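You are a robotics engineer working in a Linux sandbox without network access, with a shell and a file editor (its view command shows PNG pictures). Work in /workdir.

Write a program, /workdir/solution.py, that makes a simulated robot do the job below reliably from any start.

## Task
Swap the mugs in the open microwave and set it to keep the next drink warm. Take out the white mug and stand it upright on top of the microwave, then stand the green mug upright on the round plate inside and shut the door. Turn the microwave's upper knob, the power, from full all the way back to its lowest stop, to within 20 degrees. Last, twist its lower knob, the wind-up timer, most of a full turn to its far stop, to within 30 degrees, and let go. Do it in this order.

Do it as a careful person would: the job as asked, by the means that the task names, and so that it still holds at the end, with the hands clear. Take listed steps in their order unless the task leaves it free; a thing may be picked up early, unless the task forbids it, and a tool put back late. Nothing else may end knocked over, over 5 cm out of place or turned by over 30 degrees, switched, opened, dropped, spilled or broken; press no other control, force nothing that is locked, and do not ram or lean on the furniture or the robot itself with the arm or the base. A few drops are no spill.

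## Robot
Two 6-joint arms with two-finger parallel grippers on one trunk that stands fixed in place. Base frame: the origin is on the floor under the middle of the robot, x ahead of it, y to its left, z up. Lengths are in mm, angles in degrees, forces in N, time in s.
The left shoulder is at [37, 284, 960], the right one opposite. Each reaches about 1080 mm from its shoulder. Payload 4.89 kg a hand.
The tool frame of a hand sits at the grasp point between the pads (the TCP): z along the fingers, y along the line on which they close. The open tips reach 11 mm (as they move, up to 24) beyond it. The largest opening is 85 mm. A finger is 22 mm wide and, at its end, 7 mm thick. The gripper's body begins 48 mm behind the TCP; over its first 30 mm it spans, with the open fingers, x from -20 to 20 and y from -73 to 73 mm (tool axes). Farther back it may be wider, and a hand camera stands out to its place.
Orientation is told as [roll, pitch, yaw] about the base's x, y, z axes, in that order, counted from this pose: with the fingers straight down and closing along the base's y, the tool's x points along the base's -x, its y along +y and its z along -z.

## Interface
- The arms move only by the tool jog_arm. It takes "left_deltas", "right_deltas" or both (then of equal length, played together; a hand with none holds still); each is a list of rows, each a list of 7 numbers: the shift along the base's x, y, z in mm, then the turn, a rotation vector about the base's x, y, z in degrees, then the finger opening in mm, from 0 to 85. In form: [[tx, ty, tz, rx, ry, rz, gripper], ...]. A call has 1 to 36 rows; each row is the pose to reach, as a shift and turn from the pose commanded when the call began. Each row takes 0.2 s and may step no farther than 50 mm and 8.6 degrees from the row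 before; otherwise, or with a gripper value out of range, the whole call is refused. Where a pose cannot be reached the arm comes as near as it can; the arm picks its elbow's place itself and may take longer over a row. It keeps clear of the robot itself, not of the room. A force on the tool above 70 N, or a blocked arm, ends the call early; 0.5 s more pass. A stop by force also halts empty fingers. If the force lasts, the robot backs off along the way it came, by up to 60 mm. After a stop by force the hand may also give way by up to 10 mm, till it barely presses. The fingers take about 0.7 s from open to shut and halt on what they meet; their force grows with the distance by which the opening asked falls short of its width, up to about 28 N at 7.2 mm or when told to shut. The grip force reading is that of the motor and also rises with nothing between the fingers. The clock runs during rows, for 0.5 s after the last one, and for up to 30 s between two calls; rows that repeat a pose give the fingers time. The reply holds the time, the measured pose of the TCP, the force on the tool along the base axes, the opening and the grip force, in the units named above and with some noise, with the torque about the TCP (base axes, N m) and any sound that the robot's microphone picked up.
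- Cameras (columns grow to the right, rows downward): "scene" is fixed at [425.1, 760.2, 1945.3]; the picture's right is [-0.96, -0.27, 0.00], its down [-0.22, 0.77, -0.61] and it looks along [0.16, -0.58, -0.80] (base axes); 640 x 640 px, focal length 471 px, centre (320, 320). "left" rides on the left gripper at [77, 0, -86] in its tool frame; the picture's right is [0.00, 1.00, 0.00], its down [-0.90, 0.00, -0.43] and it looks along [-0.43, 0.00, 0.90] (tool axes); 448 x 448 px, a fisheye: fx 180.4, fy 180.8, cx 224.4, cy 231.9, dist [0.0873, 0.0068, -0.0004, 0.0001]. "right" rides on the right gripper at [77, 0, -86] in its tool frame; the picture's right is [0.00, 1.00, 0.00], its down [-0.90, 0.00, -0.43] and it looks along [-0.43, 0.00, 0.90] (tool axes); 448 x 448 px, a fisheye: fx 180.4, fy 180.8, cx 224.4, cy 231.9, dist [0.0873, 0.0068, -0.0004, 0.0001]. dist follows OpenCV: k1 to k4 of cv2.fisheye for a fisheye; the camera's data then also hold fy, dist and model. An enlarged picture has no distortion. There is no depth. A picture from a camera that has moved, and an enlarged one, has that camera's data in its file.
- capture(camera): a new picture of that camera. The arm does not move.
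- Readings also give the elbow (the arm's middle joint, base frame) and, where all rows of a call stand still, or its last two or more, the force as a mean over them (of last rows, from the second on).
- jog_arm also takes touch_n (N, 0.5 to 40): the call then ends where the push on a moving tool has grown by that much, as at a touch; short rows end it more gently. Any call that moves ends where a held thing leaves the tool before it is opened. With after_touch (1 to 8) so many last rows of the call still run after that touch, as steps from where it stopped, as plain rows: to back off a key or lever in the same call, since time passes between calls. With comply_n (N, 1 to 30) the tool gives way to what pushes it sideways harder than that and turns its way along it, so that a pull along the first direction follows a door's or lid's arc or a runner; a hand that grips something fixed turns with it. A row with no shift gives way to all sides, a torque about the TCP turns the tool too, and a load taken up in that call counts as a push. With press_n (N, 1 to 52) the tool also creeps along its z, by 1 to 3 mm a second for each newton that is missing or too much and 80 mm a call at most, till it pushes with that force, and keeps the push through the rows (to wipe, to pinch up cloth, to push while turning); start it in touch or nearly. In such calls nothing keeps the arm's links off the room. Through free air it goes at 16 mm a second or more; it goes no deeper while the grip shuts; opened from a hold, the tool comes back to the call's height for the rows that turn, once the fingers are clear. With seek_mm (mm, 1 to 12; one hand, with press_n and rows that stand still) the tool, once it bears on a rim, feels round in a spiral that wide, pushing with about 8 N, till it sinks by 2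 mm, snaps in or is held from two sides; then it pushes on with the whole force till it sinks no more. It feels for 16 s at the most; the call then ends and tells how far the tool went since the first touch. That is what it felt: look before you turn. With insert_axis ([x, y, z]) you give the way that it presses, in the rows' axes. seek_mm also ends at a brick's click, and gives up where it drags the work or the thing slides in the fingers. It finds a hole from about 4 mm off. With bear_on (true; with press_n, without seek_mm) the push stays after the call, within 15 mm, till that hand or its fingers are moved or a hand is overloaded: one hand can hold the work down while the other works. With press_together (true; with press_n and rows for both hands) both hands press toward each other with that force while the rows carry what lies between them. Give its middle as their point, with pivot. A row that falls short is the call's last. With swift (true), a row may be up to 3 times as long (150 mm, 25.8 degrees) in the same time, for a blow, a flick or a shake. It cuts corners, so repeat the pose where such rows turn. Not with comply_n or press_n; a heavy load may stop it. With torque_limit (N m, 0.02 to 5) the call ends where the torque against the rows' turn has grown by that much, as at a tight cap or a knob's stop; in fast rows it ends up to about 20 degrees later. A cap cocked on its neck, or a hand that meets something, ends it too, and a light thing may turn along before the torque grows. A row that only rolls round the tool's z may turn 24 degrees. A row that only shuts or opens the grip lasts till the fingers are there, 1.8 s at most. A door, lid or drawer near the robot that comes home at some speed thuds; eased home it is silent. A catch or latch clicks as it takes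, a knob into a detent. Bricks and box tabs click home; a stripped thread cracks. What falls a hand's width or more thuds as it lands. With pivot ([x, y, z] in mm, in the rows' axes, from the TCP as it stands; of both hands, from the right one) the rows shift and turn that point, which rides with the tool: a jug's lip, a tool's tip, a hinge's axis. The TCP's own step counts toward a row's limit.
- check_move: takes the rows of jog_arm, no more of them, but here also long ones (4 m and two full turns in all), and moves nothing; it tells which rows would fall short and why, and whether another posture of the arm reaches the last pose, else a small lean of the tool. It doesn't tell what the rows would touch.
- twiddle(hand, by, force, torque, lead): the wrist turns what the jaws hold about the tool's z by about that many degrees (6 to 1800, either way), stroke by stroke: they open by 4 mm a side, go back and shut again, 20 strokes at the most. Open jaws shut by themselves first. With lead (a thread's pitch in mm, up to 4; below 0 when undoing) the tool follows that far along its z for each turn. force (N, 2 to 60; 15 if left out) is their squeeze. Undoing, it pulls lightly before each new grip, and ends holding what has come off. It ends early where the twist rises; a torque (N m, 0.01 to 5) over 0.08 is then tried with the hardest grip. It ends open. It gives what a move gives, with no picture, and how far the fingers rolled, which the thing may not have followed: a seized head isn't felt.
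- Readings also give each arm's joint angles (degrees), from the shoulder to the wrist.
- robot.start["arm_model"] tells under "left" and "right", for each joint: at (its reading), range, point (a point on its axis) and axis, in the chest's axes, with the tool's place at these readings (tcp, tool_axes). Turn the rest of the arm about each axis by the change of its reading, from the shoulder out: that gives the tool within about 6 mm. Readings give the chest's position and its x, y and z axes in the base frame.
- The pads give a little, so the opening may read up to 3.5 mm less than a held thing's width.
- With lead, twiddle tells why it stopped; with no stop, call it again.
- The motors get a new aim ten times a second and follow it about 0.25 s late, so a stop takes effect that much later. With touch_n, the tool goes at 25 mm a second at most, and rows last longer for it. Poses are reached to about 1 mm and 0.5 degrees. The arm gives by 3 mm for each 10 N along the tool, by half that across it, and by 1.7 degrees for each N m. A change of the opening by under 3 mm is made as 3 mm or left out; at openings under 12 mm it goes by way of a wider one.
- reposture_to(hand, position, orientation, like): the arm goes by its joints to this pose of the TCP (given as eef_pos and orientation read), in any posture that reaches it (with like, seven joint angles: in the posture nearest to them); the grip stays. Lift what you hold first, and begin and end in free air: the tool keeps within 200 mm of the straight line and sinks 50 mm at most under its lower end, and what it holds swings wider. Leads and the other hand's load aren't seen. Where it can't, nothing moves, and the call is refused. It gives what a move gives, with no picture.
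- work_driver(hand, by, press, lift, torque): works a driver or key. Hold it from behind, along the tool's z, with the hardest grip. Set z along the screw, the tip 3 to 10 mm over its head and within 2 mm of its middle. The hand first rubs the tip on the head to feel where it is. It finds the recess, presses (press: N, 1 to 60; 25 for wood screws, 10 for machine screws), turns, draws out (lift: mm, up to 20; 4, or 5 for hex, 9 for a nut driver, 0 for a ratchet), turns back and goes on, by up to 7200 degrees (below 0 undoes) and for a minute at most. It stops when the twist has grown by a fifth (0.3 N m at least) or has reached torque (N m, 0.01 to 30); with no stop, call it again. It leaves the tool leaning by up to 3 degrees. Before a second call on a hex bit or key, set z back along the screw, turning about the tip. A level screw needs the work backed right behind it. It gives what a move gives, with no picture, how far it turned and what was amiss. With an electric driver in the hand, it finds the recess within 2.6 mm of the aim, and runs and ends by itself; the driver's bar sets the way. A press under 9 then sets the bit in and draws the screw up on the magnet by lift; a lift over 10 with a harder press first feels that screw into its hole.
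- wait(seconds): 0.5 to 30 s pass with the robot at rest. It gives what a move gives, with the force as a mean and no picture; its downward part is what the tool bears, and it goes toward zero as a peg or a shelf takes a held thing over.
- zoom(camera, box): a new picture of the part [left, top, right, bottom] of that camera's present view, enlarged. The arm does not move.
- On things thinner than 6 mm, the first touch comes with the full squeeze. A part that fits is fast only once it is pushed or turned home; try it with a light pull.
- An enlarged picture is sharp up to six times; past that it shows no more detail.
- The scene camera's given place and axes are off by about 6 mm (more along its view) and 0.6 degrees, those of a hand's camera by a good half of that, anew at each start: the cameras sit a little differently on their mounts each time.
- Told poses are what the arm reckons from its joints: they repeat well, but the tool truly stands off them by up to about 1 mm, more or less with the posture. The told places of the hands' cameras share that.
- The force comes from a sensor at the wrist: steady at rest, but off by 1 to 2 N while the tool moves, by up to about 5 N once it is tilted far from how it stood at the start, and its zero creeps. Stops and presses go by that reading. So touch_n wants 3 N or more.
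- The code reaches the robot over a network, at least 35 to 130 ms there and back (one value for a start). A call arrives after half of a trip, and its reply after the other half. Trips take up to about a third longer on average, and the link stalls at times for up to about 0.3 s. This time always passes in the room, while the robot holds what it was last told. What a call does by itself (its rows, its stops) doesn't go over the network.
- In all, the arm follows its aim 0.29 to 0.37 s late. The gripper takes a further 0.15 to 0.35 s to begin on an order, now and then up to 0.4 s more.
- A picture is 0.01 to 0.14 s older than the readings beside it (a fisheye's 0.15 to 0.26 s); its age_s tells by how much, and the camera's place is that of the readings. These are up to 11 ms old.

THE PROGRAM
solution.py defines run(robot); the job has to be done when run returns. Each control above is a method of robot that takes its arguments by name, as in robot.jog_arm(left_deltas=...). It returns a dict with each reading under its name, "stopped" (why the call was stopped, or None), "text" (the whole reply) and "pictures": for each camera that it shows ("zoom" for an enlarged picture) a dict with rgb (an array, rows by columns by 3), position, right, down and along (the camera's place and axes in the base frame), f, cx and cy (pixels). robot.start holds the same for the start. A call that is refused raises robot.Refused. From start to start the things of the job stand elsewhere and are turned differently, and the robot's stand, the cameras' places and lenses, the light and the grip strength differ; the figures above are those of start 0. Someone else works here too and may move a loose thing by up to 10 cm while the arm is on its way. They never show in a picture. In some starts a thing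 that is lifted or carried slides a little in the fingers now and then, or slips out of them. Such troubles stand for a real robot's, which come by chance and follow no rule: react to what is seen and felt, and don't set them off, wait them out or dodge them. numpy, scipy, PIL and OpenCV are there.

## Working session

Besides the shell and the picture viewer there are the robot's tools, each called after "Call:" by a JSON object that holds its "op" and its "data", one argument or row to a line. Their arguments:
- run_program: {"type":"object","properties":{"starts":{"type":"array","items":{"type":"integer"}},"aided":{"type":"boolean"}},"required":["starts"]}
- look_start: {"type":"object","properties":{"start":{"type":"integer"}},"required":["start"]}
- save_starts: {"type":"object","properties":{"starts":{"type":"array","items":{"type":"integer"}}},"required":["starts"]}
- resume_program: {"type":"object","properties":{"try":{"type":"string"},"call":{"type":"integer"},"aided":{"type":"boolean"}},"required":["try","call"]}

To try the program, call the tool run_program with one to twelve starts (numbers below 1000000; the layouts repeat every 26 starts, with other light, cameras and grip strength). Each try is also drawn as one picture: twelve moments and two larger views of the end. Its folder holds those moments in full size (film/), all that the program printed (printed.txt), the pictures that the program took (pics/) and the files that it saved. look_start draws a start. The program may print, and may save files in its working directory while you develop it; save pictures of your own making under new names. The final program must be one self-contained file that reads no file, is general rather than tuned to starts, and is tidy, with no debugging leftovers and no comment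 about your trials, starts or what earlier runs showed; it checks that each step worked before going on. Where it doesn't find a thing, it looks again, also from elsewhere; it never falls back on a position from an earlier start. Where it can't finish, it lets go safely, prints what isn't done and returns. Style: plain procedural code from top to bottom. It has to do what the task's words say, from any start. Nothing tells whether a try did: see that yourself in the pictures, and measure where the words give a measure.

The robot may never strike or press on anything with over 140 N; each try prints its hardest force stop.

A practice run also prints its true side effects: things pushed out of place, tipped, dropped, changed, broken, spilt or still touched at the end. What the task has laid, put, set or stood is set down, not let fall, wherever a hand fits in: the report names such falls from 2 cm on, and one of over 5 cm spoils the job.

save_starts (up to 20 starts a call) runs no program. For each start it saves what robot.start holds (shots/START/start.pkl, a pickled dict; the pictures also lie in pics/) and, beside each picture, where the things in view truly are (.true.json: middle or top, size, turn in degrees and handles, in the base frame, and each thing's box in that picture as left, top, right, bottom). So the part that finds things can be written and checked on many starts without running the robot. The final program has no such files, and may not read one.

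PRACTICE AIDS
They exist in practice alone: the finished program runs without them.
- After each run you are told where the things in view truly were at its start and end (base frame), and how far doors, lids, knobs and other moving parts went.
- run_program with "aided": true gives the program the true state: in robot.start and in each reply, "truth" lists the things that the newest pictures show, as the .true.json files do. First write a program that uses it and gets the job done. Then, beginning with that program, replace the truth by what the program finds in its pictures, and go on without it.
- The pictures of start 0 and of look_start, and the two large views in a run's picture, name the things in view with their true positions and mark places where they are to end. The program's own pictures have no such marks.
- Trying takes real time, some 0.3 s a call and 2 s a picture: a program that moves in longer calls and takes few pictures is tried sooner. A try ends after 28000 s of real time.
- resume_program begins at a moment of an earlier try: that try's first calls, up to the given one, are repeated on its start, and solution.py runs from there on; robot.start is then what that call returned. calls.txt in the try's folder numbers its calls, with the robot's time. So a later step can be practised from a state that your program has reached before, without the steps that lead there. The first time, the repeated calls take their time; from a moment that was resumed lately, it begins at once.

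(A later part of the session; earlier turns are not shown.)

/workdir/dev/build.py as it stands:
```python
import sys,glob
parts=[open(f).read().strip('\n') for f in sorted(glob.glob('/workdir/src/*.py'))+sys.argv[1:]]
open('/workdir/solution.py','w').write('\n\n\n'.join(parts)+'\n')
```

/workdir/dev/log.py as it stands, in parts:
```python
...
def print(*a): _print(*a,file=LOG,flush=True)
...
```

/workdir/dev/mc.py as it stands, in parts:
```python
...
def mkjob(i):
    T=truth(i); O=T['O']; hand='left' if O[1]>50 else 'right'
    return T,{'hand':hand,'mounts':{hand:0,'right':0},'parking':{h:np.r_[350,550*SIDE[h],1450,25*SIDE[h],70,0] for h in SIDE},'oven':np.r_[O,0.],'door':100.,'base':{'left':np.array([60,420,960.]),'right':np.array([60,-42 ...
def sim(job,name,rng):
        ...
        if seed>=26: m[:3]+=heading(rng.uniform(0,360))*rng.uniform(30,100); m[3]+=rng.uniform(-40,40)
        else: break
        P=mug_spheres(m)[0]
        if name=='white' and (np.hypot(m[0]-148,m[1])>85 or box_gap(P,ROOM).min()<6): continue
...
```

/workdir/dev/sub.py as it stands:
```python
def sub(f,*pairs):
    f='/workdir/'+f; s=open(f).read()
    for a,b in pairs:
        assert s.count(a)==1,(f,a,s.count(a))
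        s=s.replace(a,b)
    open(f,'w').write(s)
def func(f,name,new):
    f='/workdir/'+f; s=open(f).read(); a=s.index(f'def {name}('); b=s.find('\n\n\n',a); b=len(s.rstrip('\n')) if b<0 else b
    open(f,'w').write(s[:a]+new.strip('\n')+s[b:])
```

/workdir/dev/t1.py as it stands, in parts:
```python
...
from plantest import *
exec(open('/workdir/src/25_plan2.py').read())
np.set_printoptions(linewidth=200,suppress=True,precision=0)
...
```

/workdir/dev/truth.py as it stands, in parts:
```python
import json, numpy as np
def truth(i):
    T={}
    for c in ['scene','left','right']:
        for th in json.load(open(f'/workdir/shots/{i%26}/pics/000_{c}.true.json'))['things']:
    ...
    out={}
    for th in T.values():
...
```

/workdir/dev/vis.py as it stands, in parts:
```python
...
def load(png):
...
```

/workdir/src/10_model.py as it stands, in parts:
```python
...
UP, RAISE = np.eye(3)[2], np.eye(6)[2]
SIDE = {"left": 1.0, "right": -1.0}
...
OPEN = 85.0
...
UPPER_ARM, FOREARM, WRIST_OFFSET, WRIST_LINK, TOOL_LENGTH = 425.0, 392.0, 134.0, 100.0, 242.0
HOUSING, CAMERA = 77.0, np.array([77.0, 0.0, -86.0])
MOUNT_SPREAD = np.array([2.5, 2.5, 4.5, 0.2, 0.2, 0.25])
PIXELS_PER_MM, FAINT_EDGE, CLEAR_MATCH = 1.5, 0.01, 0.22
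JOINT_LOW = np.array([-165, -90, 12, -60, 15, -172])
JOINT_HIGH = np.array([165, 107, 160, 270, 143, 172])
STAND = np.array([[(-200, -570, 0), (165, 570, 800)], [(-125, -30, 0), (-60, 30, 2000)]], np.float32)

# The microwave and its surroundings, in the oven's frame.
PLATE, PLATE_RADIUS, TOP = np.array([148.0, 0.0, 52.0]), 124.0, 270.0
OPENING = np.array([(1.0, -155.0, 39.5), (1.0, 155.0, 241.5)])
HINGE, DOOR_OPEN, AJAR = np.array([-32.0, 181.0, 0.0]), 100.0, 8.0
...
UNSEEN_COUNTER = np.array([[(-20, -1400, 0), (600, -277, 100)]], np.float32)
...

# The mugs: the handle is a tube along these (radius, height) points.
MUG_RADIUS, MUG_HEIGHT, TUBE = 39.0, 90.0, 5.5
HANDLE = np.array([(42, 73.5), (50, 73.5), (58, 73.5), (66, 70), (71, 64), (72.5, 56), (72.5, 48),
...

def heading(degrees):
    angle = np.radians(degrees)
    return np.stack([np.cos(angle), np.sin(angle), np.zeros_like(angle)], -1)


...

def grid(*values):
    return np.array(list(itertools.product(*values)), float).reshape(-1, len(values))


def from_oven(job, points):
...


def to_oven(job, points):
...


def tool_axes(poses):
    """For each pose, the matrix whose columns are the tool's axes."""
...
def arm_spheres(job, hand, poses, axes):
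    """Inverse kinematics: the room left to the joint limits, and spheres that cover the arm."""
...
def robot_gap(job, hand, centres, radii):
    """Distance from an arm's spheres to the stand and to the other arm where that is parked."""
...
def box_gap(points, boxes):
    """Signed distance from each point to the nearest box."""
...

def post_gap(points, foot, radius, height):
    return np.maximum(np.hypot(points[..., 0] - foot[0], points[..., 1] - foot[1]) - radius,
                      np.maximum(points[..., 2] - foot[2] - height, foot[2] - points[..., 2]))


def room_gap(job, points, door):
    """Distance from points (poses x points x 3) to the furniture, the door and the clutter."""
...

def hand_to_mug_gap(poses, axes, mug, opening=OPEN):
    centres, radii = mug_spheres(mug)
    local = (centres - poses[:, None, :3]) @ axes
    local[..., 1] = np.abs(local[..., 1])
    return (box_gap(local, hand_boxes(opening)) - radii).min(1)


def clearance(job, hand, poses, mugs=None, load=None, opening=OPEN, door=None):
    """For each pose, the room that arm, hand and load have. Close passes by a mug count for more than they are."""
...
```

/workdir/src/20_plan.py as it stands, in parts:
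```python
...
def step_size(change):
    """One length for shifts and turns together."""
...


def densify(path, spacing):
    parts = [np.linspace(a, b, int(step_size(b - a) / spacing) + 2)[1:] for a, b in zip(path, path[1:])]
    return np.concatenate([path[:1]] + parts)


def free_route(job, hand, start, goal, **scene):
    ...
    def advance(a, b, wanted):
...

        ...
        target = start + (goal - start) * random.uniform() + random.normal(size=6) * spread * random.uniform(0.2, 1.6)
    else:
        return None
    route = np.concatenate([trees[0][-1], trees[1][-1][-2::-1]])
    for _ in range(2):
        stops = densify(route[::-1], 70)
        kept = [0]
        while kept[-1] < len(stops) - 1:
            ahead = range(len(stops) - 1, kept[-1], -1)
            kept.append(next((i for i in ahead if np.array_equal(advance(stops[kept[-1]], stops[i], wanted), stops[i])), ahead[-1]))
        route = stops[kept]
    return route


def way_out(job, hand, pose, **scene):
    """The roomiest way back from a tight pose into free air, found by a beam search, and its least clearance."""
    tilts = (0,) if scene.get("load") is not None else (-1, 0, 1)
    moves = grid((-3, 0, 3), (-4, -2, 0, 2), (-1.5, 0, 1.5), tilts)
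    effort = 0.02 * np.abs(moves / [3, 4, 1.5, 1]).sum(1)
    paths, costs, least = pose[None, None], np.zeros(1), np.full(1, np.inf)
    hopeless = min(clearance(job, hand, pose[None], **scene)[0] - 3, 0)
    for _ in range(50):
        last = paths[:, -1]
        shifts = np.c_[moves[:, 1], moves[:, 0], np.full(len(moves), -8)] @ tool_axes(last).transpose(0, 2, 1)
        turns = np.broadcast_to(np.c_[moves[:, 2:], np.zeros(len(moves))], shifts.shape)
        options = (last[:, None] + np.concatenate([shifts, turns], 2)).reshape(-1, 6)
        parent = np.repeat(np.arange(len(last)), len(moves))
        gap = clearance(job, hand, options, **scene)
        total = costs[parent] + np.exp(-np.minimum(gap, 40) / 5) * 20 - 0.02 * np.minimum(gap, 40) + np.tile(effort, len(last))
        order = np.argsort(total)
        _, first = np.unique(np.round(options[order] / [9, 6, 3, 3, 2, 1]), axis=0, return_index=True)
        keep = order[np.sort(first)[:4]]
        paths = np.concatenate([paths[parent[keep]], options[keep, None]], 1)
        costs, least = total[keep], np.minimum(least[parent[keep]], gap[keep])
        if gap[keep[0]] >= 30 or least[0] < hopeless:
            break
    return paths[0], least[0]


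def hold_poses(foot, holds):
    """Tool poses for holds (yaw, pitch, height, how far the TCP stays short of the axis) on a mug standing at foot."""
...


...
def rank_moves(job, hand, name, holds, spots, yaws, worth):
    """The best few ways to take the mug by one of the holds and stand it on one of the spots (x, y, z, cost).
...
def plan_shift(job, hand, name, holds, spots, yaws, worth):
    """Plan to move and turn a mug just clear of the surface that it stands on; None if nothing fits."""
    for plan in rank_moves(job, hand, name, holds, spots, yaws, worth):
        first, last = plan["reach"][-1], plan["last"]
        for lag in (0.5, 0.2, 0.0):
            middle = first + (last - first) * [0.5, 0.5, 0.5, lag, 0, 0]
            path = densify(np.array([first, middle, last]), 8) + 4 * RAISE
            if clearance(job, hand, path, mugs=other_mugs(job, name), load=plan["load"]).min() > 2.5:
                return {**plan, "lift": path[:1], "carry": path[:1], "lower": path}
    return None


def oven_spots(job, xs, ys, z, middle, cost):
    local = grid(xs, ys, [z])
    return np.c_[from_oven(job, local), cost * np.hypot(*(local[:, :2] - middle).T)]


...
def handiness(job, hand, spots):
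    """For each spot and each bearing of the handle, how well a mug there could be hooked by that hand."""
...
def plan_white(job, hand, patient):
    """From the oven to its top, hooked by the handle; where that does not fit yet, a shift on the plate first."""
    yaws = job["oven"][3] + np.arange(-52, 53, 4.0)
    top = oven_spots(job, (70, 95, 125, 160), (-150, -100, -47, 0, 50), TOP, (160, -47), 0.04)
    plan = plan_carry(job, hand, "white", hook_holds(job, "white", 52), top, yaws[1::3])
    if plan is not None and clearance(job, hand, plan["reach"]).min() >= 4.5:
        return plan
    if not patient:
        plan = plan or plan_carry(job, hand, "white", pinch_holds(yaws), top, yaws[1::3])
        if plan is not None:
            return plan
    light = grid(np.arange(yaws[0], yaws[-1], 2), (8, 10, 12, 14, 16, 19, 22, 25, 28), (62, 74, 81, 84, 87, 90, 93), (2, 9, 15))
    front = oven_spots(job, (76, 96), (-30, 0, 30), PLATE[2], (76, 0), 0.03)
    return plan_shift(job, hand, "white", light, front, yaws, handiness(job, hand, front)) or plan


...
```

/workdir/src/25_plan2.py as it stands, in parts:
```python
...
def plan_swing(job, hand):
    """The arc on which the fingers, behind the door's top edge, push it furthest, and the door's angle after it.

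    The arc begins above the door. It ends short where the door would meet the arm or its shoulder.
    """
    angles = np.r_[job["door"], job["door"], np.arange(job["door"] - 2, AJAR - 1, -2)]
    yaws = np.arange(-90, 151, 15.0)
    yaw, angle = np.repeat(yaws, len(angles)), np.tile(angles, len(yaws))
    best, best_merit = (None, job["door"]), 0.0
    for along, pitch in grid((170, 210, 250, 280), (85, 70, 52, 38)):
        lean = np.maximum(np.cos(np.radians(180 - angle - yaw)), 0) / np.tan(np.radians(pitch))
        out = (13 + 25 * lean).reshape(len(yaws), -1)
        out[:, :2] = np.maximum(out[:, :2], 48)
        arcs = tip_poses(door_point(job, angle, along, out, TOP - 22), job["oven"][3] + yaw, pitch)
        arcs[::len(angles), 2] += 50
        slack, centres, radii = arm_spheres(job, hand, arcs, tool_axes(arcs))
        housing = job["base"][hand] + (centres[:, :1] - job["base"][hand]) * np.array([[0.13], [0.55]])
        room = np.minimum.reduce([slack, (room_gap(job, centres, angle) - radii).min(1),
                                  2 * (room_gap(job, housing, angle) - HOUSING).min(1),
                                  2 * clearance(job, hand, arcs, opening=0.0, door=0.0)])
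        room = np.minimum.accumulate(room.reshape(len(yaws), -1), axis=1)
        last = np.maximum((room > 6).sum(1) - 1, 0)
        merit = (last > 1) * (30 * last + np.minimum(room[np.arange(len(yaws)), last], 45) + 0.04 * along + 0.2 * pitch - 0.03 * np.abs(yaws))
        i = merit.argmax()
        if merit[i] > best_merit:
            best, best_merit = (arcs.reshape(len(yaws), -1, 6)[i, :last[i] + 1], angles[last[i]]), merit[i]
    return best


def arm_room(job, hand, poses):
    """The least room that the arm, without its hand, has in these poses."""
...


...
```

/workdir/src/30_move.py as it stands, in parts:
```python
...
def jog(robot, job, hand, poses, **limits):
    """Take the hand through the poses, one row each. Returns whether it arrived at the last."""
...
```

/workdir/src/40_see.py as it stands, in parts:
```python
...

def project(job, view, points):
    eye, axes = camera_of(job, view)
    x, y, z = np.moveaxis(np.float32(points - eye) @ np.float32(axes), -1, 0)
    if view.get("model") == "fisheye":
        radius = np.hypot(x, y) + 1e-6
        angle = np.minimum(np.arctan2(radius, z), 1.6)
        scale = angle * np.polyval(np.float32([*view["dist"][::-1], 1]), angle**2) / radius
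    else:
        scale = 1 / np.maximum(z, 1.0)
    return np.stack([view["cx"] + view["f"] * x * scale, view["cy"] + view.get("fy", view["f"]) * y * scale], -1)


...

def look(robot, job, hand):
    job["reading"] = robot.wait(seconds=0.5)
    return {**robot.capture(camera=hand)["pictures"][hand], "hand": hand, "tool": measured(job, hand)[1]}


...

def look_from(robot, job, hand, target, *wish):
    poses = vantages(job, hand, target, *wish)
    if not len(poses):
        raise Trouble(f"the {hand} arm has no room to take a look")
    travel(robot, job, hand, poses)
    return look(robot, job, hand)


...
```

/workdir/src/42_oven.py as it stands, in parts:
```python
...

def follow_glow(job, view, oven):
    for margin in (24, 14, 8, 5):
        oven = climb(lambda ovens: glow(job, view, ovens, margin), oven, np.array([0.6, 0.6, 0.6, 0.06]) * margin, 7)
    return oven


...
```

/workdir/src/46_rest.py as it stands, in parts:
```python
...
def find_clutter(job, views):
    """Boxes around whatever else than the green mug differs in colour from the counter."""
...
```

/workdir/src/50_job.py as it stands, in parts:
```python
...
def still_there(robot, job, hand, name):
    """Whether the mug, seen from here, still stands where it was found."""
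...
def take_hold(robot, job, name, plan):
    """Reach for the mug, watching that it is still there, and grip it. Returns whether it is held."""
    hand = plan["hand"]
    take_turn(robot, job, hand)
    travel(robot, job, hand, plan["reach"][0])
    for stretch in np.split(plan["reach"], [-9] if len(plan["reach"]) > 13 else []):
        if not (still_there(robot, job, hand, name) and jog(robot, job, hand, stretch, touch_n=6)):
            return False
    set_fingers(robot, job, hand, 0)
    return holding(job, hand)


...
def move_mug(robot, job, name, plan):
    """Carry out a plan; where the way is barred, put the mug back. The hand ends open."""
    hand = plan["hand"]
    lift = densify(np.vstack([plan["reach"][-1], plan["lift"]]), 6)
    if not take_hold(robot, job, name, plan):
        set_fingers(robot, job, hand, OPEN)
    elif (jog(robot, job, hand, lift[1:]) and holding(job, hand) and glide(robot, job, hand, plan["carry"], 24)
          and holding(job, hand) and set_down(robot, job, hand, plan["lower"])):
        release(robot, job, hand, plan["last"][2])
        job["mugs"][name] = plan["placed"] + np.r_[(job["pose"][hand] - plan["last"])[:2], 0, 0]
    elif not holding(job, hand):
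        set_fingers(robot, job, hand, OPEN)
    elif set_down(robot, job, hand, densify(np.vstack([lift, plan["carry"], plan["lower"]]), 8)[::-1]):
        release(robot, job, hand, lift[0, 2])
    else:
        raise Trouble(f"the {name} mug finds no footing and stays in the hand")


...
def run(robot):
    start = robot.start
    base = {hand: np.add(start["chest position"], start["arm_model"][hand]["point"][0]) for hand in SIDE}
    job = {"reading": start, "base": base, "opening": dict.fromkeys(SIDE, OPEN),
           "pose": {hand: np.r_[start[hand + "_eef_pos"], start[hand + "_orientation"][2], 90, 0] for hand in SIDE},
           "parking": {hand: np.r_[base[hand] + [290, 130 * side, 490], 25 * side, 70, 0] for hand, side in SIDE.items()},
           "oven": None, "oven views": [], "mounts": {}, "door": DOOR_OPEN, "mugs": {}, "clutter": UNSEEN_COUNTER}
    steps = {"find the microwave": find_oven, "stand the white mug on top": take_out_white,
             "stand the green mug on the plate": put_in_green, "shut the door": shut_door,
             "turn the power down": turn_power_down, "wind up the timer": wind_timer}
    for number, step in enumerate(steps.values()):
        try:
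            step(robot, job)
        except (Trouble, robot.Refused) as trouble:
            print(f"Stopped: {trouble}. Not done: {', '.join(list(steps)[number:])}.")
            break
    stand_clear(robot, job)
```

```bash
cd /workdir && export OMP_NUM_THREADS=1 OPENBLAS_NUM_THREADS=1 && cat dev/doortest.py; cat > dev/d10.py <<'E'
import sys; sys.argv=['x']
exec(open('/workdir/dev/mc.py').read().split("if __name__")[0])
np.set_printoptions(precision=1,suppress=True,linewidth=200)
for lay,ov in ((10,[487.5,349.2,978.2,-0.3]),(10,None),(4,None),(25,None),(1,None),(7,None),(0,None),(22,None),(5,None),(11,None)):
    T,job=mkjob(lay)
    if ov: job['oven']=np.array(ov)
    job['mugs']={'white':np.r_[from_oven(job,[95,-47,270]),-82],'green':np.r_[from_oven(job,[133,0,52]),100]}
    hand=job['hand']
    arc,ang=plan_swing(job,hand)
    angles = np.r_[job["door"], job["door"], np.arange(job["door"] - 2, AJAR - 1, -2)][:len(arc)]
    slack, centres, radii = arm_spheres(job, hand, arc, tool_axes(arc))
    housing = job["base"][hand] + (centres[:, :1] - job["base"][hand]) * np.array([[0.13], [0.55]])
    g=(room_gap(job, centres, angles) - radii)
    print(lay,job['oven'],ang,arc[0]); print('  arm',g.min(1).round().astype(int),g.argmin(1)[-3:]); print('  hous',(room_gap(job, housing, angles) - HOUSING).min(1).round().astype(int))
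    if ang>AJAR:
        job["parking"]["left"] = np.r_[job["base"]["left"] + [-130, -150, 500], -90, 90, 0]
        for d in (96,94,92,90,88,86,84):
            job['door']=d; a,an=plan_swing(job,'right'); print('   right from',d,an,None if a is None else (a[0],arm_spheres(job,'right',a,tool_axes(a))[0].min()))
E
python dev/d10.py
```

```text
exec(open('/workdir/dev/plantest.py').read().split("if __name__")[0])
np.set_printoptions(precision=0,suppress=True,linewidth=200)
seen=set()
for i in range(26):
    job=mkjob(i)
    if tuple(job['oven']) in seen: continue
    seen.add(tuple(job['oven'])); job['mugs']={'white':np.r_[from_oven(job,[70,-47,270]),100]}
    t=time.time(); print(i,job['oven'][:2],end=' ')
    for hand in (job['hand'],OTHER[job['hand']]):
        arc,angle=plan_swing(job,hand)
        if arc is not None:
            r=free_route(job,hand,job['parking'][hand],arc[0],opening=0.); job['door']=angle; w,c=way_out(job,hand,arc[-1],opening=0.)
            print(hand,arc[0][3:5],angle,r is not None,len(w),round(c),round(clearance(job,hand,w[-1:],opening=0.)[0]),end=' | ')
        if job['door']<=AJAR: break
        job["parking"]["left"] = np.r_[job["base"]["left"] + [-130, -150, 500], -90, 90, 0]
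    hand,poses=plan_latch(job); print('latch',hand,poses[0][3:5],round(arm_room(job,hand,poses)),end=' '); job['door']=0.
    for knob in (POWER_KNOB,TIMER_KNOB):
        h=knob_hand(job,knob); P=knob_poses(job,knob,-5,np.linspace(-150,150,11))
        print(h,[round(arm_room(job,g,P)) for g in SIDE],round(clearance(job,h,knob_poses(job,knob,-5,0.))[0]),len(vantages(job,h,from_oven(job,knob),200,0,14)),end=' ')
    print(f'{time.time()-t:.1f}s')
10 [487.5 349.2 978.2  -0.3] 84.0 [ 258.3  596.2 1291.    89.7   38.     0. ]
  arm [97 53 55 53 49 45 42 39 39 39] [16 16 16]
  hous [84 84 72 61 51 40 30 21 13  6]
   right from 96 96 None
   right from 94 94 None
   right from 92 92 None
   right from 90 90 None
   right from 88 88 None
   right from 86 10.0 (array([ 173.8,  541.3, 1291. ,   89.7,   38. ,    0. ]), np.float64(8.577849411859226))
   right from 84 8.0 (array([ 168.1,  532.1, 1291. ,   74.7,   38. ,    0. ]), np.float64(33.32721854264))
10 [486. 347. 980.   0.] 84.0 [ 294.9  585.9 1292.8   90.    38.     0. ]
  arm [94 53 52 49 47 45 43 40 38 37] [15 15 15]
  hous [82 82 70 59 48 38 28 18 10  3]
   right from 96 96 None
   right from 94 94 None
   right from 92 92 None
   right from 90 90 None
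   right from 88 88 None
   right from 86 8.0 (array([ 166.4,  538.1, 1292.8,   75. ,   38. ,    0. ]), np.float64(11.691289283148535))
   right from 84 8.0 (array([ 165.6,  528.2, 1292.8,   75. ,   38. ,    0. ]), np.float64(41.86305487323591))
4 [536. 297. 980.   0.] 8.0 [ 238.7  566.  1300.6  105.    70.     0. ]
  arm [84 84 85 78 71 64 57 50 44 39 36 33 33 34 38 43 50 58 65 71 79 88 94 94 94 94 94 94 94 94 94 94 94 94 94 94 94 94 94 94 94 94 94 94 94 94 94 94] [29 29 29]
  hous [ 52  52  45  37  30  25  20  15  11   9   9  11  15  21  26  30  36  43  51  61  71  82  90  97 105 113 122 131 141 152 162 173 184 195 206 217 229 240 251 262 273 277 277 277 277 277 277 277]
25 [586. 347. 980.   0.] 8.0 [ 353.5  611.2 1301.9   15.    85.     0. ]
  arm [140 109 104 104 104 104  95  86  78  70  64  58  53  49  47  47  48  51  55  60  64  69  75  82  90  99 105 105 105 105 105 105 105 105 105 105 105 105 105 105 105 106 106 106 106 106 106 106] [29 29 29]
  hous [119 119 112 102  93  84  76  69  63  58  54  51  50  51  53  56  58  61  64  69  75  83  91 100 109 115 122 130 138 147 156 166 176 186 197 208 219 230 242 253 265 277 288 300 311 314 315 315]
1 [686. 447. 980.   0.] 8.0 [ 384.5  723.9 1301.9    0.    85.     0. ]
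  arm [159 110 104 104 104 104 104 104 104 104 104 104 104 104 104 104 104 105 105 105 105 105 105 105 105 105 105 105 105 105 105 105 105 105 106 106 106 106 106 106 106 106 106 106 106 106 106 106] [29 29 29]
  hous [248 248 240 231 222 214 206 199 193 187 183 179 176 175 174 175 176 178 181 184 187 190 195 201 207 214 222 230 238 244 251 258 266 275 283 293 302 312 322 333 343 354 365 376 388 399 410 410]
7 [736. 497. 980.   0.] 8.0 [ 434.5  773.9 1301.9    0.    85.     0. ]
  arm [159 110 104 104 104 104 104 104 104 104 104 104 104 104 104 104 104 105 105 105 105 105 105 105 105 105 105 105 105 105 105 105 105 105 106 106 106 106 106 106 106 106 106 106 106 106 106 106] [29 29 29]
  hous [321 321 313 304 295 287 279 272 266 260 255 251 248 245 244 243 244 245 247 250 252 254 257 261 266 272 278 285 293 301 306 313 319 327 334 343 351 360 370 379 389 400 410 421 432 443 454 455]
0 [686. 247. 980.   0.] 8.0 [ 384.5  523.9 1301.9    0.    85.     0. ]
  arm [134 110 104 104 104 104 104 104 104 104 104 104 104 104 104 104 104 105 105 105 105 105 105 105 105 105 105 105 105 105 105 105 105 105 106 106 106 106 106 106 106 106 106 106 106 106 106 106] [29 29 29]
  hous [140 140 142 139 137 137 137 139 142 145 148 151 155 161 167 174 181 190 199 206 213 220 228 236 245 254 264 274 284 294 305 316 327 338 349 361 372 384 395 407 418 424 425 425 425 425 425 425]
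22 [736. 397. 980.   0.] 8.0 [ 434.5  673.9 1301.9    0.    85.     0. ]
  arm [159 110 104 104 104 104 104 104 104 104 104 104 104 104 104 104 104 105 105 105 105 105 105 105 105 105 105 105 105 105 105 105 105 105 106 106 106 106 106 106 106 106 106 106 106 106 106 106] [29 29 29]
  hous [254 254 249 242 235 229 224 220 216 213 212 211 211 212 215 218 220 222 226 230 235 241 247 255 263 271 277 283 290 297 305 314 323 332 342 351 362 372 383 393 404 415 427 438 449 461 468 468]
5 [ 586. -253.  980.    0.] 8.0 [ 284.5   23.9 1301.9    0.    85.     0. ]
  arm [159 110 104 104 104 104 104 104 104 104 104 104 104 104 104 104 104 105 105 105 105 105 105 105 105 105 105 105 105 105 105 105 105 105 106 106 106 106 106 106 106 106 106 106 106 106 106 106] [29 29 29]
  hous [309 309 294 283 272 262 251 241 232 223 214 207 200 193 187 183 179 176 173 172 170 168 166 166 167 169 172 176 180 183 186 189 193 198 204 211 218 225 233 242 251 260 270 280 290 301 309 309]
11 [ 635. -103.  980.    0.] 8.0 [ 333.5  173.9 1301.9    0.    85.     0. ]
  arm [159 110 104 104 104 104 104 104 104 104 104 104 104 104 104 104 104 105 105 105 105 105 105 105 105 105 105 105 105 105 105 105 105 105 106 106 106 106 106 106 106 106 106 106 106 106 106 106] [29 29 29]
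  hous [384 384 384 384 384 383 383 383 383 383 374 365 357 349 342 335 329 324 319 315 312 310 308 307 306 305 304 304 305 306 309 312 316 320 324 327 330 334 339 344 350 357 364 372 373 373 373 373]
```

```bash
cd /workdir && export OMP_NUM_THREADS=1 OPENBLAS_NUM_THREADS=1 && grep -n "35[0-9]\.\|36[0-9]\." runs/024_start36/calls.txt | head; cat > dev/d10.py <<'E'
import sys; sys.argv=['x']
exec(open('/workdir/dev/mc.py').read().split("if __name__")[0])
np.set_printoptions(precision=1,suppress=True,linewidth=200)
src=open('/workdir/src/25_plan2.py').read()
for pitches in ("(85, 70, 52, 38)","(85, 70, 52, 38, 32)","(85, 70, 52, 38, 28)"):
  exec(src.replace("(85, 70, 52, 38)",pitches))
  print(pitches)
  for lay,ov in ((10,[487.5,349.2,978.2,-0.3]),(10,None)):
    T,job=mkjob(lay)
    if ov: job['oven']=np.array(ov)
    job['mugs']={'white':np.r_[from_oven(job,[95,-47,270]),-82],'green':np.r_[from_oven(job,[133,0,52]),100]}
    hand=job['hand']
    arc,ang=plan_swing(job,hand)
    angles = np.r_[job["door"], job["door"], np.arange(job["door"] - 2, AJAR - 1, -2)][:len(arc)]
    slack, centres, radii = arm_spheres(job, hand, arc, tool_axes(arc))
    housing = job["base"][hand] + (centres[:, :1] - job["base"][hand]) * np.array([[0.13], [0.55]])
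    g=(room_gap(job, centres, angles) - radii)
    print(lay,job['oven'],ang,arc[0]); print('  hous',(room_gap(job, housing, angles) - HOUSING).min(1).round().astype(int))
    if ang>AJAR:
        job["parking"]["left"] = np.r_[job["base"]["left"] + [-130, -150, 500], -90, 90, 0]
        for d in (92,90,88,86):
            job['door']=d; a,an=plan_swing(job,'right'); print('   right from',d,an,None if a is None else (a[0],arm_spheres(job,'right',a,tool_axes(a))[0].min()))
E
python dev/d10.py
```

```text
211:211 351.0 s jog_arm
212:212 356.2 s jog_arm
213:213 358.6 s jog_arm
214:214 363.7 s jog_arm
(85, 70, 52, 38)
10 [487.5 349.2 978.2  -0.3] 84.0 [ 258.3  596.2 1291.    89.7   38.     0. ]
  hous [84 84 72 61 51 40 30 21 13  6]
   right from 92 92 None
   right from 90 90 None
   right from 88 88 None
   right from 86 10.0 (array([ 173.8,  541.3, 1291. ,   89.7,   38. ,    0. ]), np.float64(8.577849411859226))
10 [486. 347. 980.   0.] 84.0 [ 294.9  585.9 1292.8   90.    38.     0. ]
  hous [82 82 70 59 48 38 28 18 10  3]
   right from 92 92 None
   right from 90 90 None
   right from 88 88 None
   right from 86 8.0 (array([ 166.4,  538.1, 1292.8,   75. ,   38. ,    0. ]), np.float64(11.691289283148535))
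(85, 70, 52, 38, 32)
10 [487.5 349.2 978.2  -0.3] 84.0 [ 258.3  596.2 1291.    89.7   38.     0. ]
  hous [84 84 72 61 51 40 30 21 13  6]
   right from 92 92 None
   right from 90 90 None
   right from 88 8.0 (array([ 169.7,  553.7, 1288.9,   74.7,   32. ,    0. ]), np.float64(32.5708019099345))
   right from 86 8.0 (array([ 168.4,  543.4, 1288.9,   74.7,   32. ,    0. ]), np.float64(58.36675320969522))
10 [486. 347. 980.   0.] 84.0 [ 294.9  585.9 1292.8   90.    38.     0. ]
  hous [82 82 70 59 48 38 28 18 10  3]
   right from 92 92 None
   right from 90 8.0 (array([ 168.7,  560. , 1290.7,   75. ,   32. ,    0. ]), np.float64(9.033849004503935))
   right from 88 8.0 (array([ 167.1,  549.8, 1290.7,   75. ,   32. ,    0. ]), np.float64(41.63449563333597))
   right from 86 8.0 (array([ 165.9,  539.5, 1290.7,   75. ,   32. ,    0. ]), np.float64(65.37038557498819))
(85, 70, 52, 38, 28)
10 [487.5 349.2 978.2  -0.3] 84.0 [ 258.3  596.2 1291.    89.7   38.     0. ]
  hous [84 84 72 61 51 40 30 21 13  6]
   right from 92 92 None
   right from 90 8.0 (array([ 171.2,  569.8, 1287.5,   74.7,   28. ,    0. ]), np.float64(19.34986383944596))
   right from 88 8.0 (array([ 169.3,  559.6, 1287.5,   74.7,   28. ,    0. ]), np.float64(49.10181345508562))
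   right from 86 8.0 (array([ 192.9,  547.8, 1287.5,   59.7,   28. ,    0. ]), np.float64(30.12039263625286))
10 [486. 347. 980.   0.] 84.0 [ 294.9  585.9 1292.8   90.    38.     0. ]
  hous [82 82 70 59 48 38 28 18 10  3]
   right from 92 92 None
   right from 90 8.0 (array([ 168.5,  565.9, 1289.3,   75. ,   28. ,    0. ]), np.float64(30.307678133638106))
   right from 88 8.0 (array([ 166.7,  555.7, 1289.3,   75. ,   28. ,    0. ]), np.float64(56.99240211832273))
   right from 86 8.0 (array([ 160.5,  542. , 1289.3,   60. ,   28. ,    0. ]), np.float64(47.060278382352976))
```

```bash
cd /workdir && export OMP_NUM_THREADS=1 OPENBLAS_NUM_THREADS=1 && cat > /tmp/e.py <<'E'
exec(open('/workdir/dev/sub.py').read())
sub('src/25_plan2.py',("(85, 70, 52, 38)","(85, 70, 52, 38, 30)"),
    ("2 * (room_gap(job, housing, angle) - HOUSING).min(1),","2 * (room_gap(job, housing, angle) - HOUSING - 5).min(1),"))
func('src/30_move.py','set_down','''
def upward_push(robot, job, hand, pose):
    """The upward force on the tool, at rest in the pose."""
    jog(robot, job, hand, [pose] * 4)
    return job["reading"][hand + "_contact_force"][2]


def set_down(robot, job, hand, path):
    """Lower the load along the path and on down. Returns whether something then bears it."""
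    path = np.vstack([path, path[-1] - np.arange(1.5, 15, 1.5)[:, None] * RAISE])
    for _ in range(6):
        ahead = path[step_size(path - job["pose"][hand]).argmin() + 1:]
        at_end = not len(ahead) or jog(robot, job, hand, ahead, touch_n=5)
        pose = job["pose"][hand]
        lifted, pressed = [upward_push(robot, job, hand, pose + rise * RAISE) for rise in (2.0, -1.5)]
        if pressed - lifted > 2.5:
            return True
        if at_end:
            break
    return False
''')
sub('src/50_job.py',('''        if not (still_there(robot, job, hand, name) and jog(robot, job, hand, stretch, touch_n=6)):
            return False
''','''        if not still_there(robot, job, hand, name):
            return False
        jog(robot, job, hand, stretch, touch_n=6)
        if step_size(stretch[-1] - job["pose"][hand]) > 3:
            return False
'''))
sub('src/20_plan.py',('''        for lag in (0.5, 0.2, 0.0):
            middle = first + (last - first) * [0.5, 0.5, 0.5, lag, 0, 0]
''','''        for shifted, turned in ((0.5, 0.5), (0.5, 0.2), (0.5, 0.0), (0.8, 0.0), (1.0, 0.0)):
            middle = first + (last - first) * [shifted, shifted, shifted, turned, 0, 0]
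'''),
('''    return plan_shift(job, hand, "white", light, front, yaws, handiness(job, hand, front)) or plan
''','''    worth = handiness(job, hand, front)
    shifts = (plan_shift(job, hand, "white", light, front, yaws, weight * worth) for weight in (1, 0))
    return next(filter(None, shifts), plan)
'''))
sub('dev/mc.py',("        else: break\n","        else: break\n"))
E
python /tmp/e.py; cat > dev/mc2.py <<'E'
import sys
A=sys.argv[:]; exec(open('/workdir/dev/mc.py').read().split("if __name__")[0])
for seed in range(int(A[2]),int(A[3])):
    rng=np.random.default_rng(seed); i=seed%26; T,job=mkjob(i); name=A[1]; t=time.time()
    m=T[name].copy(); m[:3]=to_oven(job,m[:3]); m[2]=52 if name=='white' else 0
    job['oven']=job['oven']+rng.normal(size=4)*[1.5,1.5,1,0.25]
    m+=rng.normal(size=4)*[2.5,2.5,0,4]
    if name=='green': job['mugs']['white']=np.r_[from_oven(job,[70,-47,270]),rng.uniform(-180,180)]
    else: job['clutter']=UNSEEN_COUNTER
    job['mugs'][name]=np.r_[from_oven(job,m[:3]),m[3]]
    ok,out=sim(job,name,rng)
    print(seed,i,name,job['oven'][:2].round(),m[[0,1,3]].round(),'OK' if ok else 'FAIL',' '.join(out),f'{time.time()-t:.0f}s',flush=True)
E
(python dev/mc2.py white 0 104 > /tmp/w.txt &  python dev/mc2.py green 0 104 > /tmp/g.txt; wait); grep -c OK /tmp/w.txt /tmp/g.txt; grep -h "FAIL\|NONE\|pinch" /tmp/w.txt /tmp/g.txt; awk '{print NF}' /tmp/w.txt | sort -n | uniq -c
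```

```text
/tmp/w.txt:104
/tmp/g.txt:104
14 14 green [687. 246.] [ 189. -318. -137.] OK pinchr11 hookl5 5s
24 24 green [688. 448.] [ 156. -382.   28.] OK pinchl2 hookl5 3s
92 14 green [682. 245.] [ 189. -318. -139.] OK pinchr11 hookl5 6s
      9 11
     38 12
     18 13
     29 14
     10 15
```

```bash
cd /workdir && awk 'length>120{print FILENAME":"FNR": "$0}' src/*.py
```

```text
src/10_model.py:129:     return (np.minimum(apart.min(1).reshape(centres[:, 7:, 0].shape), box_gap(centres[:, 7:], STAND)) - radii[7:]).min(1)
src/10_model.py:169:     on_door = np.stack([((local - HINGE) * way).sum(-1) for way in (heading(-90 - angle), heading(180 - angle), UP)], -1)
src/20_plan.py:43:             kept.append(next((i for i in ahead if np.array_equal(advance(stops[kept[-1]], stops[i], wanted), stops[i])), ahead[-1]))
src/20_plan.py:62:         total = costs[parent] + np.exp(-np.minimum(gap, 40) / 5) * 20 - 0.02 * np.minimum(gap, 40) + np.tile(effort, len(last))
src/20_plan.py:148:     for plan in rank_moves(job, hand, name, holds, spots, yaws, np.zeros((len(spots), 360)) if worth is None else worth):
src/20_plan.py:192:     poses = hold_poses(np.repeat(spots[:, :3], len(yaws), axis=0), np.tile(grid(yaws, [25], [44], [1]), (len(spots), 1)))
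src/20_plan.py:210:     light = grid(np.arange(yaws[0], yaws[-1], 2), (8, 10, 12, 14, 16, 19, 22, 25, 28), (62, 74, 81, 84, 87, 90, 93), (2, 9, 15))
src/25_plan2.py:3:     return from_oven(job, HINGE + heading(-90 - angle) * along + heading(180 - angle) * np.reshape(out, (-1, 1)) + UP * height)
src/25_plan2.py:35:         merit = (last > 1) * (30 * last + np.minimum(room[np.arange(len(yaws)), last], 45) + 0.04 * along + 0.2 * pitch - 0.03 * np.abs(yaws))
src/25_plan2.py:45:     return min(3 * slack.min(), (room_gap(job, centres, job["door"]) - radii).min(), robot_gap(job, hand, centres, radii).min())
src/25_plan2.py:54:         options.append((min(arm_room(job, hand, poses), 40) - 0.2 * abs(yaw) - 0.2 * pitch + (hand == job["hand"]), hand, poses))
src/25_plan2.py:80:     unhidden = room_gap({**job, "clutter": []}, np.linspace(eye, target - 70 * sight, 25, axis=1), job["door"]).min(1) > 25
src/30_move.py:24:         miss = np.linalg.norm(passed[:, :3] - position, axis=1) + 100 * np.linalg.norm(tool_axes(passed) - axes, axis=(1, 2))
src/42_oven.py:19:     """For each guess at the oven's place, how much brighter the picture is just inside its opening than just outside."""
src/46_rest.py:22:     odd = np.min([np.linalg.norm(hue, axis=2) * (hue[..., 1] < 0.6 * np.linalg.norm(hue, axis=2)) for hue in hues], axis=0)
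src/50_job.py:261:            "parking": {hand: np.r_[base[hand] + [290, 130 * side, 490], 25 * side, 70, 0] for hand, side in SIDE.items()},
```

```bash
cd /workdir && export OMP_NUM_THREADS=1 OPENBLAS_NUM_THREADS=1 && cat > /tmp/e.py <<'E'
exec(open('/workdir/dev/sub.py').read())
sub('src/10_model.py',
('''HOUSING, CAMERA = 77.0, np.array([77.0, 0.0, -86.0])
MOUNT_SPREAD = np.array([2.5, 2.5, 4.5, 0.2, 0.2, 0.25])
PIXELS_PER_MM, FAINT_EDGE, CLEAR_MATCH = 1.5, 0.01, 0.22
''','''HOUSING = 77.0
'''),
('''# The microwave and its surroundings, in the oven's frame.
''','''# A hand's camera: its place in the tool frame, how far its mount may be off, and how edges are rated.
CAMERA, MOUNT_SPREAD = np.array([77.0, 0.0, -86.0]), np.array([2.5, 2.5, 4.5, 0.2, 0.2, 0.25])
PIXELS_PER_MM, FAINT_EDGE, CLEAR_MATCH = 1.5, 0.01, 0.22

# The shape of the microwave, its door and the furniture round it, in the oven's frame; boxes are two corners.
'''),
('''# The mugs: the handle is a tube along these (radius, height) points.
''','''# The mugs: the handle is a tube along these (radius, height) points; the arcs are the edges
# of foot and rim that a picture shows, as (radius, height, bearing from the camera's side).
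'''),
('''def heading(degrees):
''','''def heading(degrees):
    """Level unit vectors with these bearings."""
'''),
('''def grid(*values):
''','''def grid(*values):
    """All combinations of the values, one to a row."""
'''),
('''    return (np.minimum(apart.min(1).reshape(centres[:, 7:, 0].shape), box_gap(centres[:, 7:], STAND)) - radii[7:]).min(1)
''','''    gaps = np.minimum(apart.min(1).reshape(len(centres), -1), box_gap(centres[:, 7:], STAND))
    return (gaps - radii[7:]).min(1)
'''),
('''def post_gap(points, foot, radius, height):
''','''def post_gap(points, foot, radius, height):
    """Signed distance from each point to an upright cylinder."""
'''),
('''    on_door = np.stack([((local - HINGE) * way).sum(-1) for way in (heading(-90 - angle), heading(180 - angle), UP)], -1)
''','''    door_axes = heading(-90 - angle), heading(180 - angle), UP
    on_door = np.stack([((local - HINGE) * way).sum(-1) for way in door_axes], -1)
'''),
('''def hand_to_mug_gap(poses, axes, mug, opening=OPEN):
''','''def hand_to_mug_gap(poses, axes, mug, opening=OPEN):
    """For each pose, the distance from the gripper and its camera to the mug."""
'''),
)
sub('src/20_plan.py',
('''def densify(path, spacing):
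''','''def densify(path, spacing):
    """The path with points put in, so that no step is longer than the spacing."""
'''),
('''            ahead = range(len(stops) - 1, kept[-1], -1)
            kept.append(next((i for i in ahead if np.array_equal(advance(stops[kept[-1]], stops[i], wanted), stops[i])), ahead[-1]))
''','''            here, ahead = stops[kept[-1]], range(len(stops) - 1, kept[-1], -1)
            direct = (i for i in ahead if np.array_equal(advance(here, stops[i], wanted), stops[i]))
            kept.append(next(direct, ahead[-1]))
'''),
('''        gap = clearance(job, hand, options, **scene)
        total = costs[parent] + np.exp(-np.minimum(gap, 40) / 5) * 20 - 0.02 * np.minimum(gap, 40) + np.tile(effort, len(last))
''','''        gap = np.minimum(clearance(job, hand, options, **scene), 40)
        total = costs[parent] + 20 * np.exp(-gap / 5) - 0.02 * gap + np.tile(effort, len(last))
'''),
('''    for plan in rank_moves(job, hand, name, holds, spots, yaws, np.zeros((len(spots), 360)) if worth is None else worth):
''','''    worth = np.zeros((len(spots), 360)) if worth is None else worth
    for plan in rank_moves(job, hand, name, holds, spots, yaws, worth):
'''),
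('''    poses = hold_poses(np.repeat(spots[:, :3], len(yaws), axis=0), np.tile(grid(yaws, [25], [44], [1]), (len(spots), 1)))
''','''    poses = np.concatenate([hold_poses(spot[:3], grid(yaws, [25], [44], [1])) for spot in spots])
'''),
('''    light = grid(np.arange(yaws[0], yaws[-1], 2), (8, 10, 12, 14, 16, 19, 22, 25, 28), (62, 74, 81, 84, 87, 90, 93), (2, 9, 15))
''','''    light = grid(np.arange(yaws[0], yaws[-1], 2), (8, 10, 12, 14, 16, 19, 22, 25, 28),
                 (62, 74, 81, 84, 87, 90, 93), (2, 9, 15))
'''),
('''def oven_spots(job, xs, ys, z, middle, cost):
''','''def oven_spots(job, xs, ys, z, middle, cost):
    """A grid of spots, given in the oven's frame, each with a cost that grows away from the middle."""
'''),
)
sub('src/25_plan2.py',
('''    return from_oven(job, HINGE + heading(-90 - angle) * along + heading(180 - angle) * np.reshape(out, (-1, 1)) + UP * height)
''','''    level = heading(-90 - angle) * along + heading(180 - angle) * np.reshape(out, (-1, 1))
    return from_oven(job, HINGE + level + UP * height)
'''),
('''        merit = (last > 1) * (30 * last + np.minimum(room[np.arange(len(yaws)), last], 45) + 0.04 * along + 0.2 * pitch - 0.03 * np.abs(yaws))
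''','''        least = np.minimum(room[np.arange(len(yaws)), last], 45)
        merit = (last > 1) * (30 * last + least + 0.04 * along + 0.2 * pitch - 0.03 * np.abs(yaws))
'''),
('''    return min(3 * slack.min(), (room_gap(job, centres, job["door"]) - radii).min(), robot_gap(job, hand, centres, radii).min())
''','''    return min(3 * slack.min(), (room_gap(job, centres, job["door"]) - radii).min(),
               robot_gap(job, hand, centres, radii).min())
'''),
('''        options.append((min(arm_room(job, hand, poses), 40) - 0.2 * abs(yaw) - 0.2 * pitch + (hand == job["hand"]), hand, poses))
''','''        merit = min(arm_room(job, hand, poses), 40) - 0.2 * abs(yaw) - 0.2 * pitch + (hand == job["hand"])
        options.append((merit, hand, poses))
'''),
('''    unhidden = room_gap({**job, "clutter": []}, np.linspace(eye, target - 70 * sight, 25, axis=1), job["door"]).min(1) > 25
''','''    rays = np.linspace(eye, target - 70 * sight, 25, axis=1)
    unhidden = room_gap({**job, "clutter": []}, rays, job["door"]).min(1) > 25
'''),
)
sub('src/30_move.py',
('''        miss = np.linalg.norm(passed[:, :3] - position, axis=1) + 100 * np.linalg.norm(tool_axes(passed) - axes, axis=(1, 2))
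''','''        askew = np.linalg.norm(tool_axes(passed) - axes, axis=(1, 2))
        miss = np.linalg.norm(passed[:, :3] - position, axis=1) + 100 * askew
'''))
sub('src/40_see.py',
('''def project(job, view, points):
''','''def project(job, view, points):
    """The pixels at which the view shows the points."""
'''),
('''def look(robot, job, hand):
''','''def look(robot, job, hand):
    """A picture from the hand's camera, once the arm is at rest."""
'''),
('''def look_from(robot, job, hand, target, *wish):
''','''def look_from(robot, job, hand, target, *wish):
    """A picture of the target from about the wished distance, yaw, pitch and roll."""
'''))
sub('src/42_oven.py',
('''"""For each guess at the oven's place, how much brighter the picture is just inside its opening than just outside."""''',
 '''"""For each guess at the oven's place, how much brighter the picture is inside its opening than outside."""'''),
('''def follow_glow(job, view, oven):
''','''def follow_glow(job, view, oven):
    """The nearby place of the oven at which its opening best frames the light."""
'''))
sub('src/46_rest.py',
('''    odd = np.min([np.linalg.norm(hue, axis=2) * (hue[..., 1] < 0.6 * np.linalg.norm(hue, axis=2)) for hue in hues], axis=0)
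''','''    strengths = np.linalg.norm(hues, axis=3)
    odd = np.min(strengths * (np.array(hues)[..., 1] < 0.6 * strengths), axis=0)
'''))
sub('src/50_job.py',
('''    job = {"reading": start, "base": base, "opening": dict.fromkeys(SIDE, OPEN),
''','''    parking = {hand: np.r_[base[hand] + [290, 130 * side, 490], 25 * side, 70, 0] for hand, side in SIDE.items()}
    job = {"reading": start, "base": base, "parking": parking, "opening": dict.fromkeys(SIDE, OPEN),
'''),
('''           "parking": {hand: np.r_[base[hand] + [290, 130 * side, 490], 25 * side, 70, 0] for hand, side in SIDE.items()},
''',''))
E
python /tmp/e.py && awk 'length>120{print FILENAME":"FNR": "$0}' src/*.py; python dev/mc2.py white 0 6; python dev/mc2.py green 0 6; python dev/build.py dev/log.py; python -m pyflakes solution.py 2>&1 | head
```

```text
0 0 white [686. 247.] [118.  -4.  40.] OK shiftl10 shiftl9 shiftl11 hookl11 5s
0 0 green [686. 247.] [ 142. -548.   49.] OK shiftr7 hookl5 1s
1 1 green [687. 448.] [ 207. -404.  -96.] OK shiftr10 hookl5 2s
2 2 green [686. 246.] [ 227. -432. -133.] OK shiftr7 hookl5 2s
3 3 green [689. 243.] [ 265. -474.  134.] OK shiftr5 hookl5 2s
4 4 green [535. 297.] [  14. -399.  -94.] OK hookl5 1s
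5 5 green [ 585. -255.] [ 218. -355.  -58.] OK shiftr8 hookr6 1s
python3.13: No module named pyflakesTraceback (most recent call last):
  File "/workdir/dev/mc2.py", line 11, in <module>
    ok,out=sim(job,name,rng)
           ~~~^^^^^^^^^^^^^^
  File "<string>", line 11, in sim
  File "<string>", line 207, in plan_white
  File "<string>", line 151, in plan_carry
  File "<string>", line 121, in rank_moves
  File "<string>", line 100, in rank_holds
  File "<string>", line 202, in clearance
  File "<string>", line 134, in robot_gap
ValueError: cannot reshape array of size 0 into shape (0,newaxis)
```

```bash
cd /workdir && export OMP_NUM_THREADS=1 OPENBLAS_NUM_THREADS=1 && cat > /tmp/e.py <<'E'
exec(open('/workdir/dev/sub.py').read())
sub('src/10_model.py',("apart.min(1).reshape(len(centres), -1)","apart.min(1).reshape(centres[:, 7:, 0].shape)"))
E
python /tmp/e.py; (python dev/mc2.py white 0 26 > /tmp/w.txt & python dev/mc2.py green 0 26 > /tmp/g.txt; wait); grep -c OK /tmp/w.txt /tmp/g.txt; python dev/build.py dev/log.py; cat > /tmp/c.py <<'E'
import pickle,glob,numpy as np
for f in sorted(glob.glob('/workdir/src/*.py')): exec(open(f).read())
V=pickle.load(open('/workdir/runs/024_start33/views.pkl','rb'))
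v=[x for x in V if 'search_counter' in x['tag'] and 'search' not in x['tag']][:2]
job={'oven':v[0]['oven'],'mounts':v[0]['mounts']}
print(find_clutter(job,v)[:,:,:2].reshape(-1,4))
E
python /tmp/c.py
```

```text
/tmp/w.txt:26
/tmp/g.txt:26
[[  26. -932.  170. -804.]
 [  94. -712.  198. -624.]
 [ 170. -976.  418. -724.]]
```

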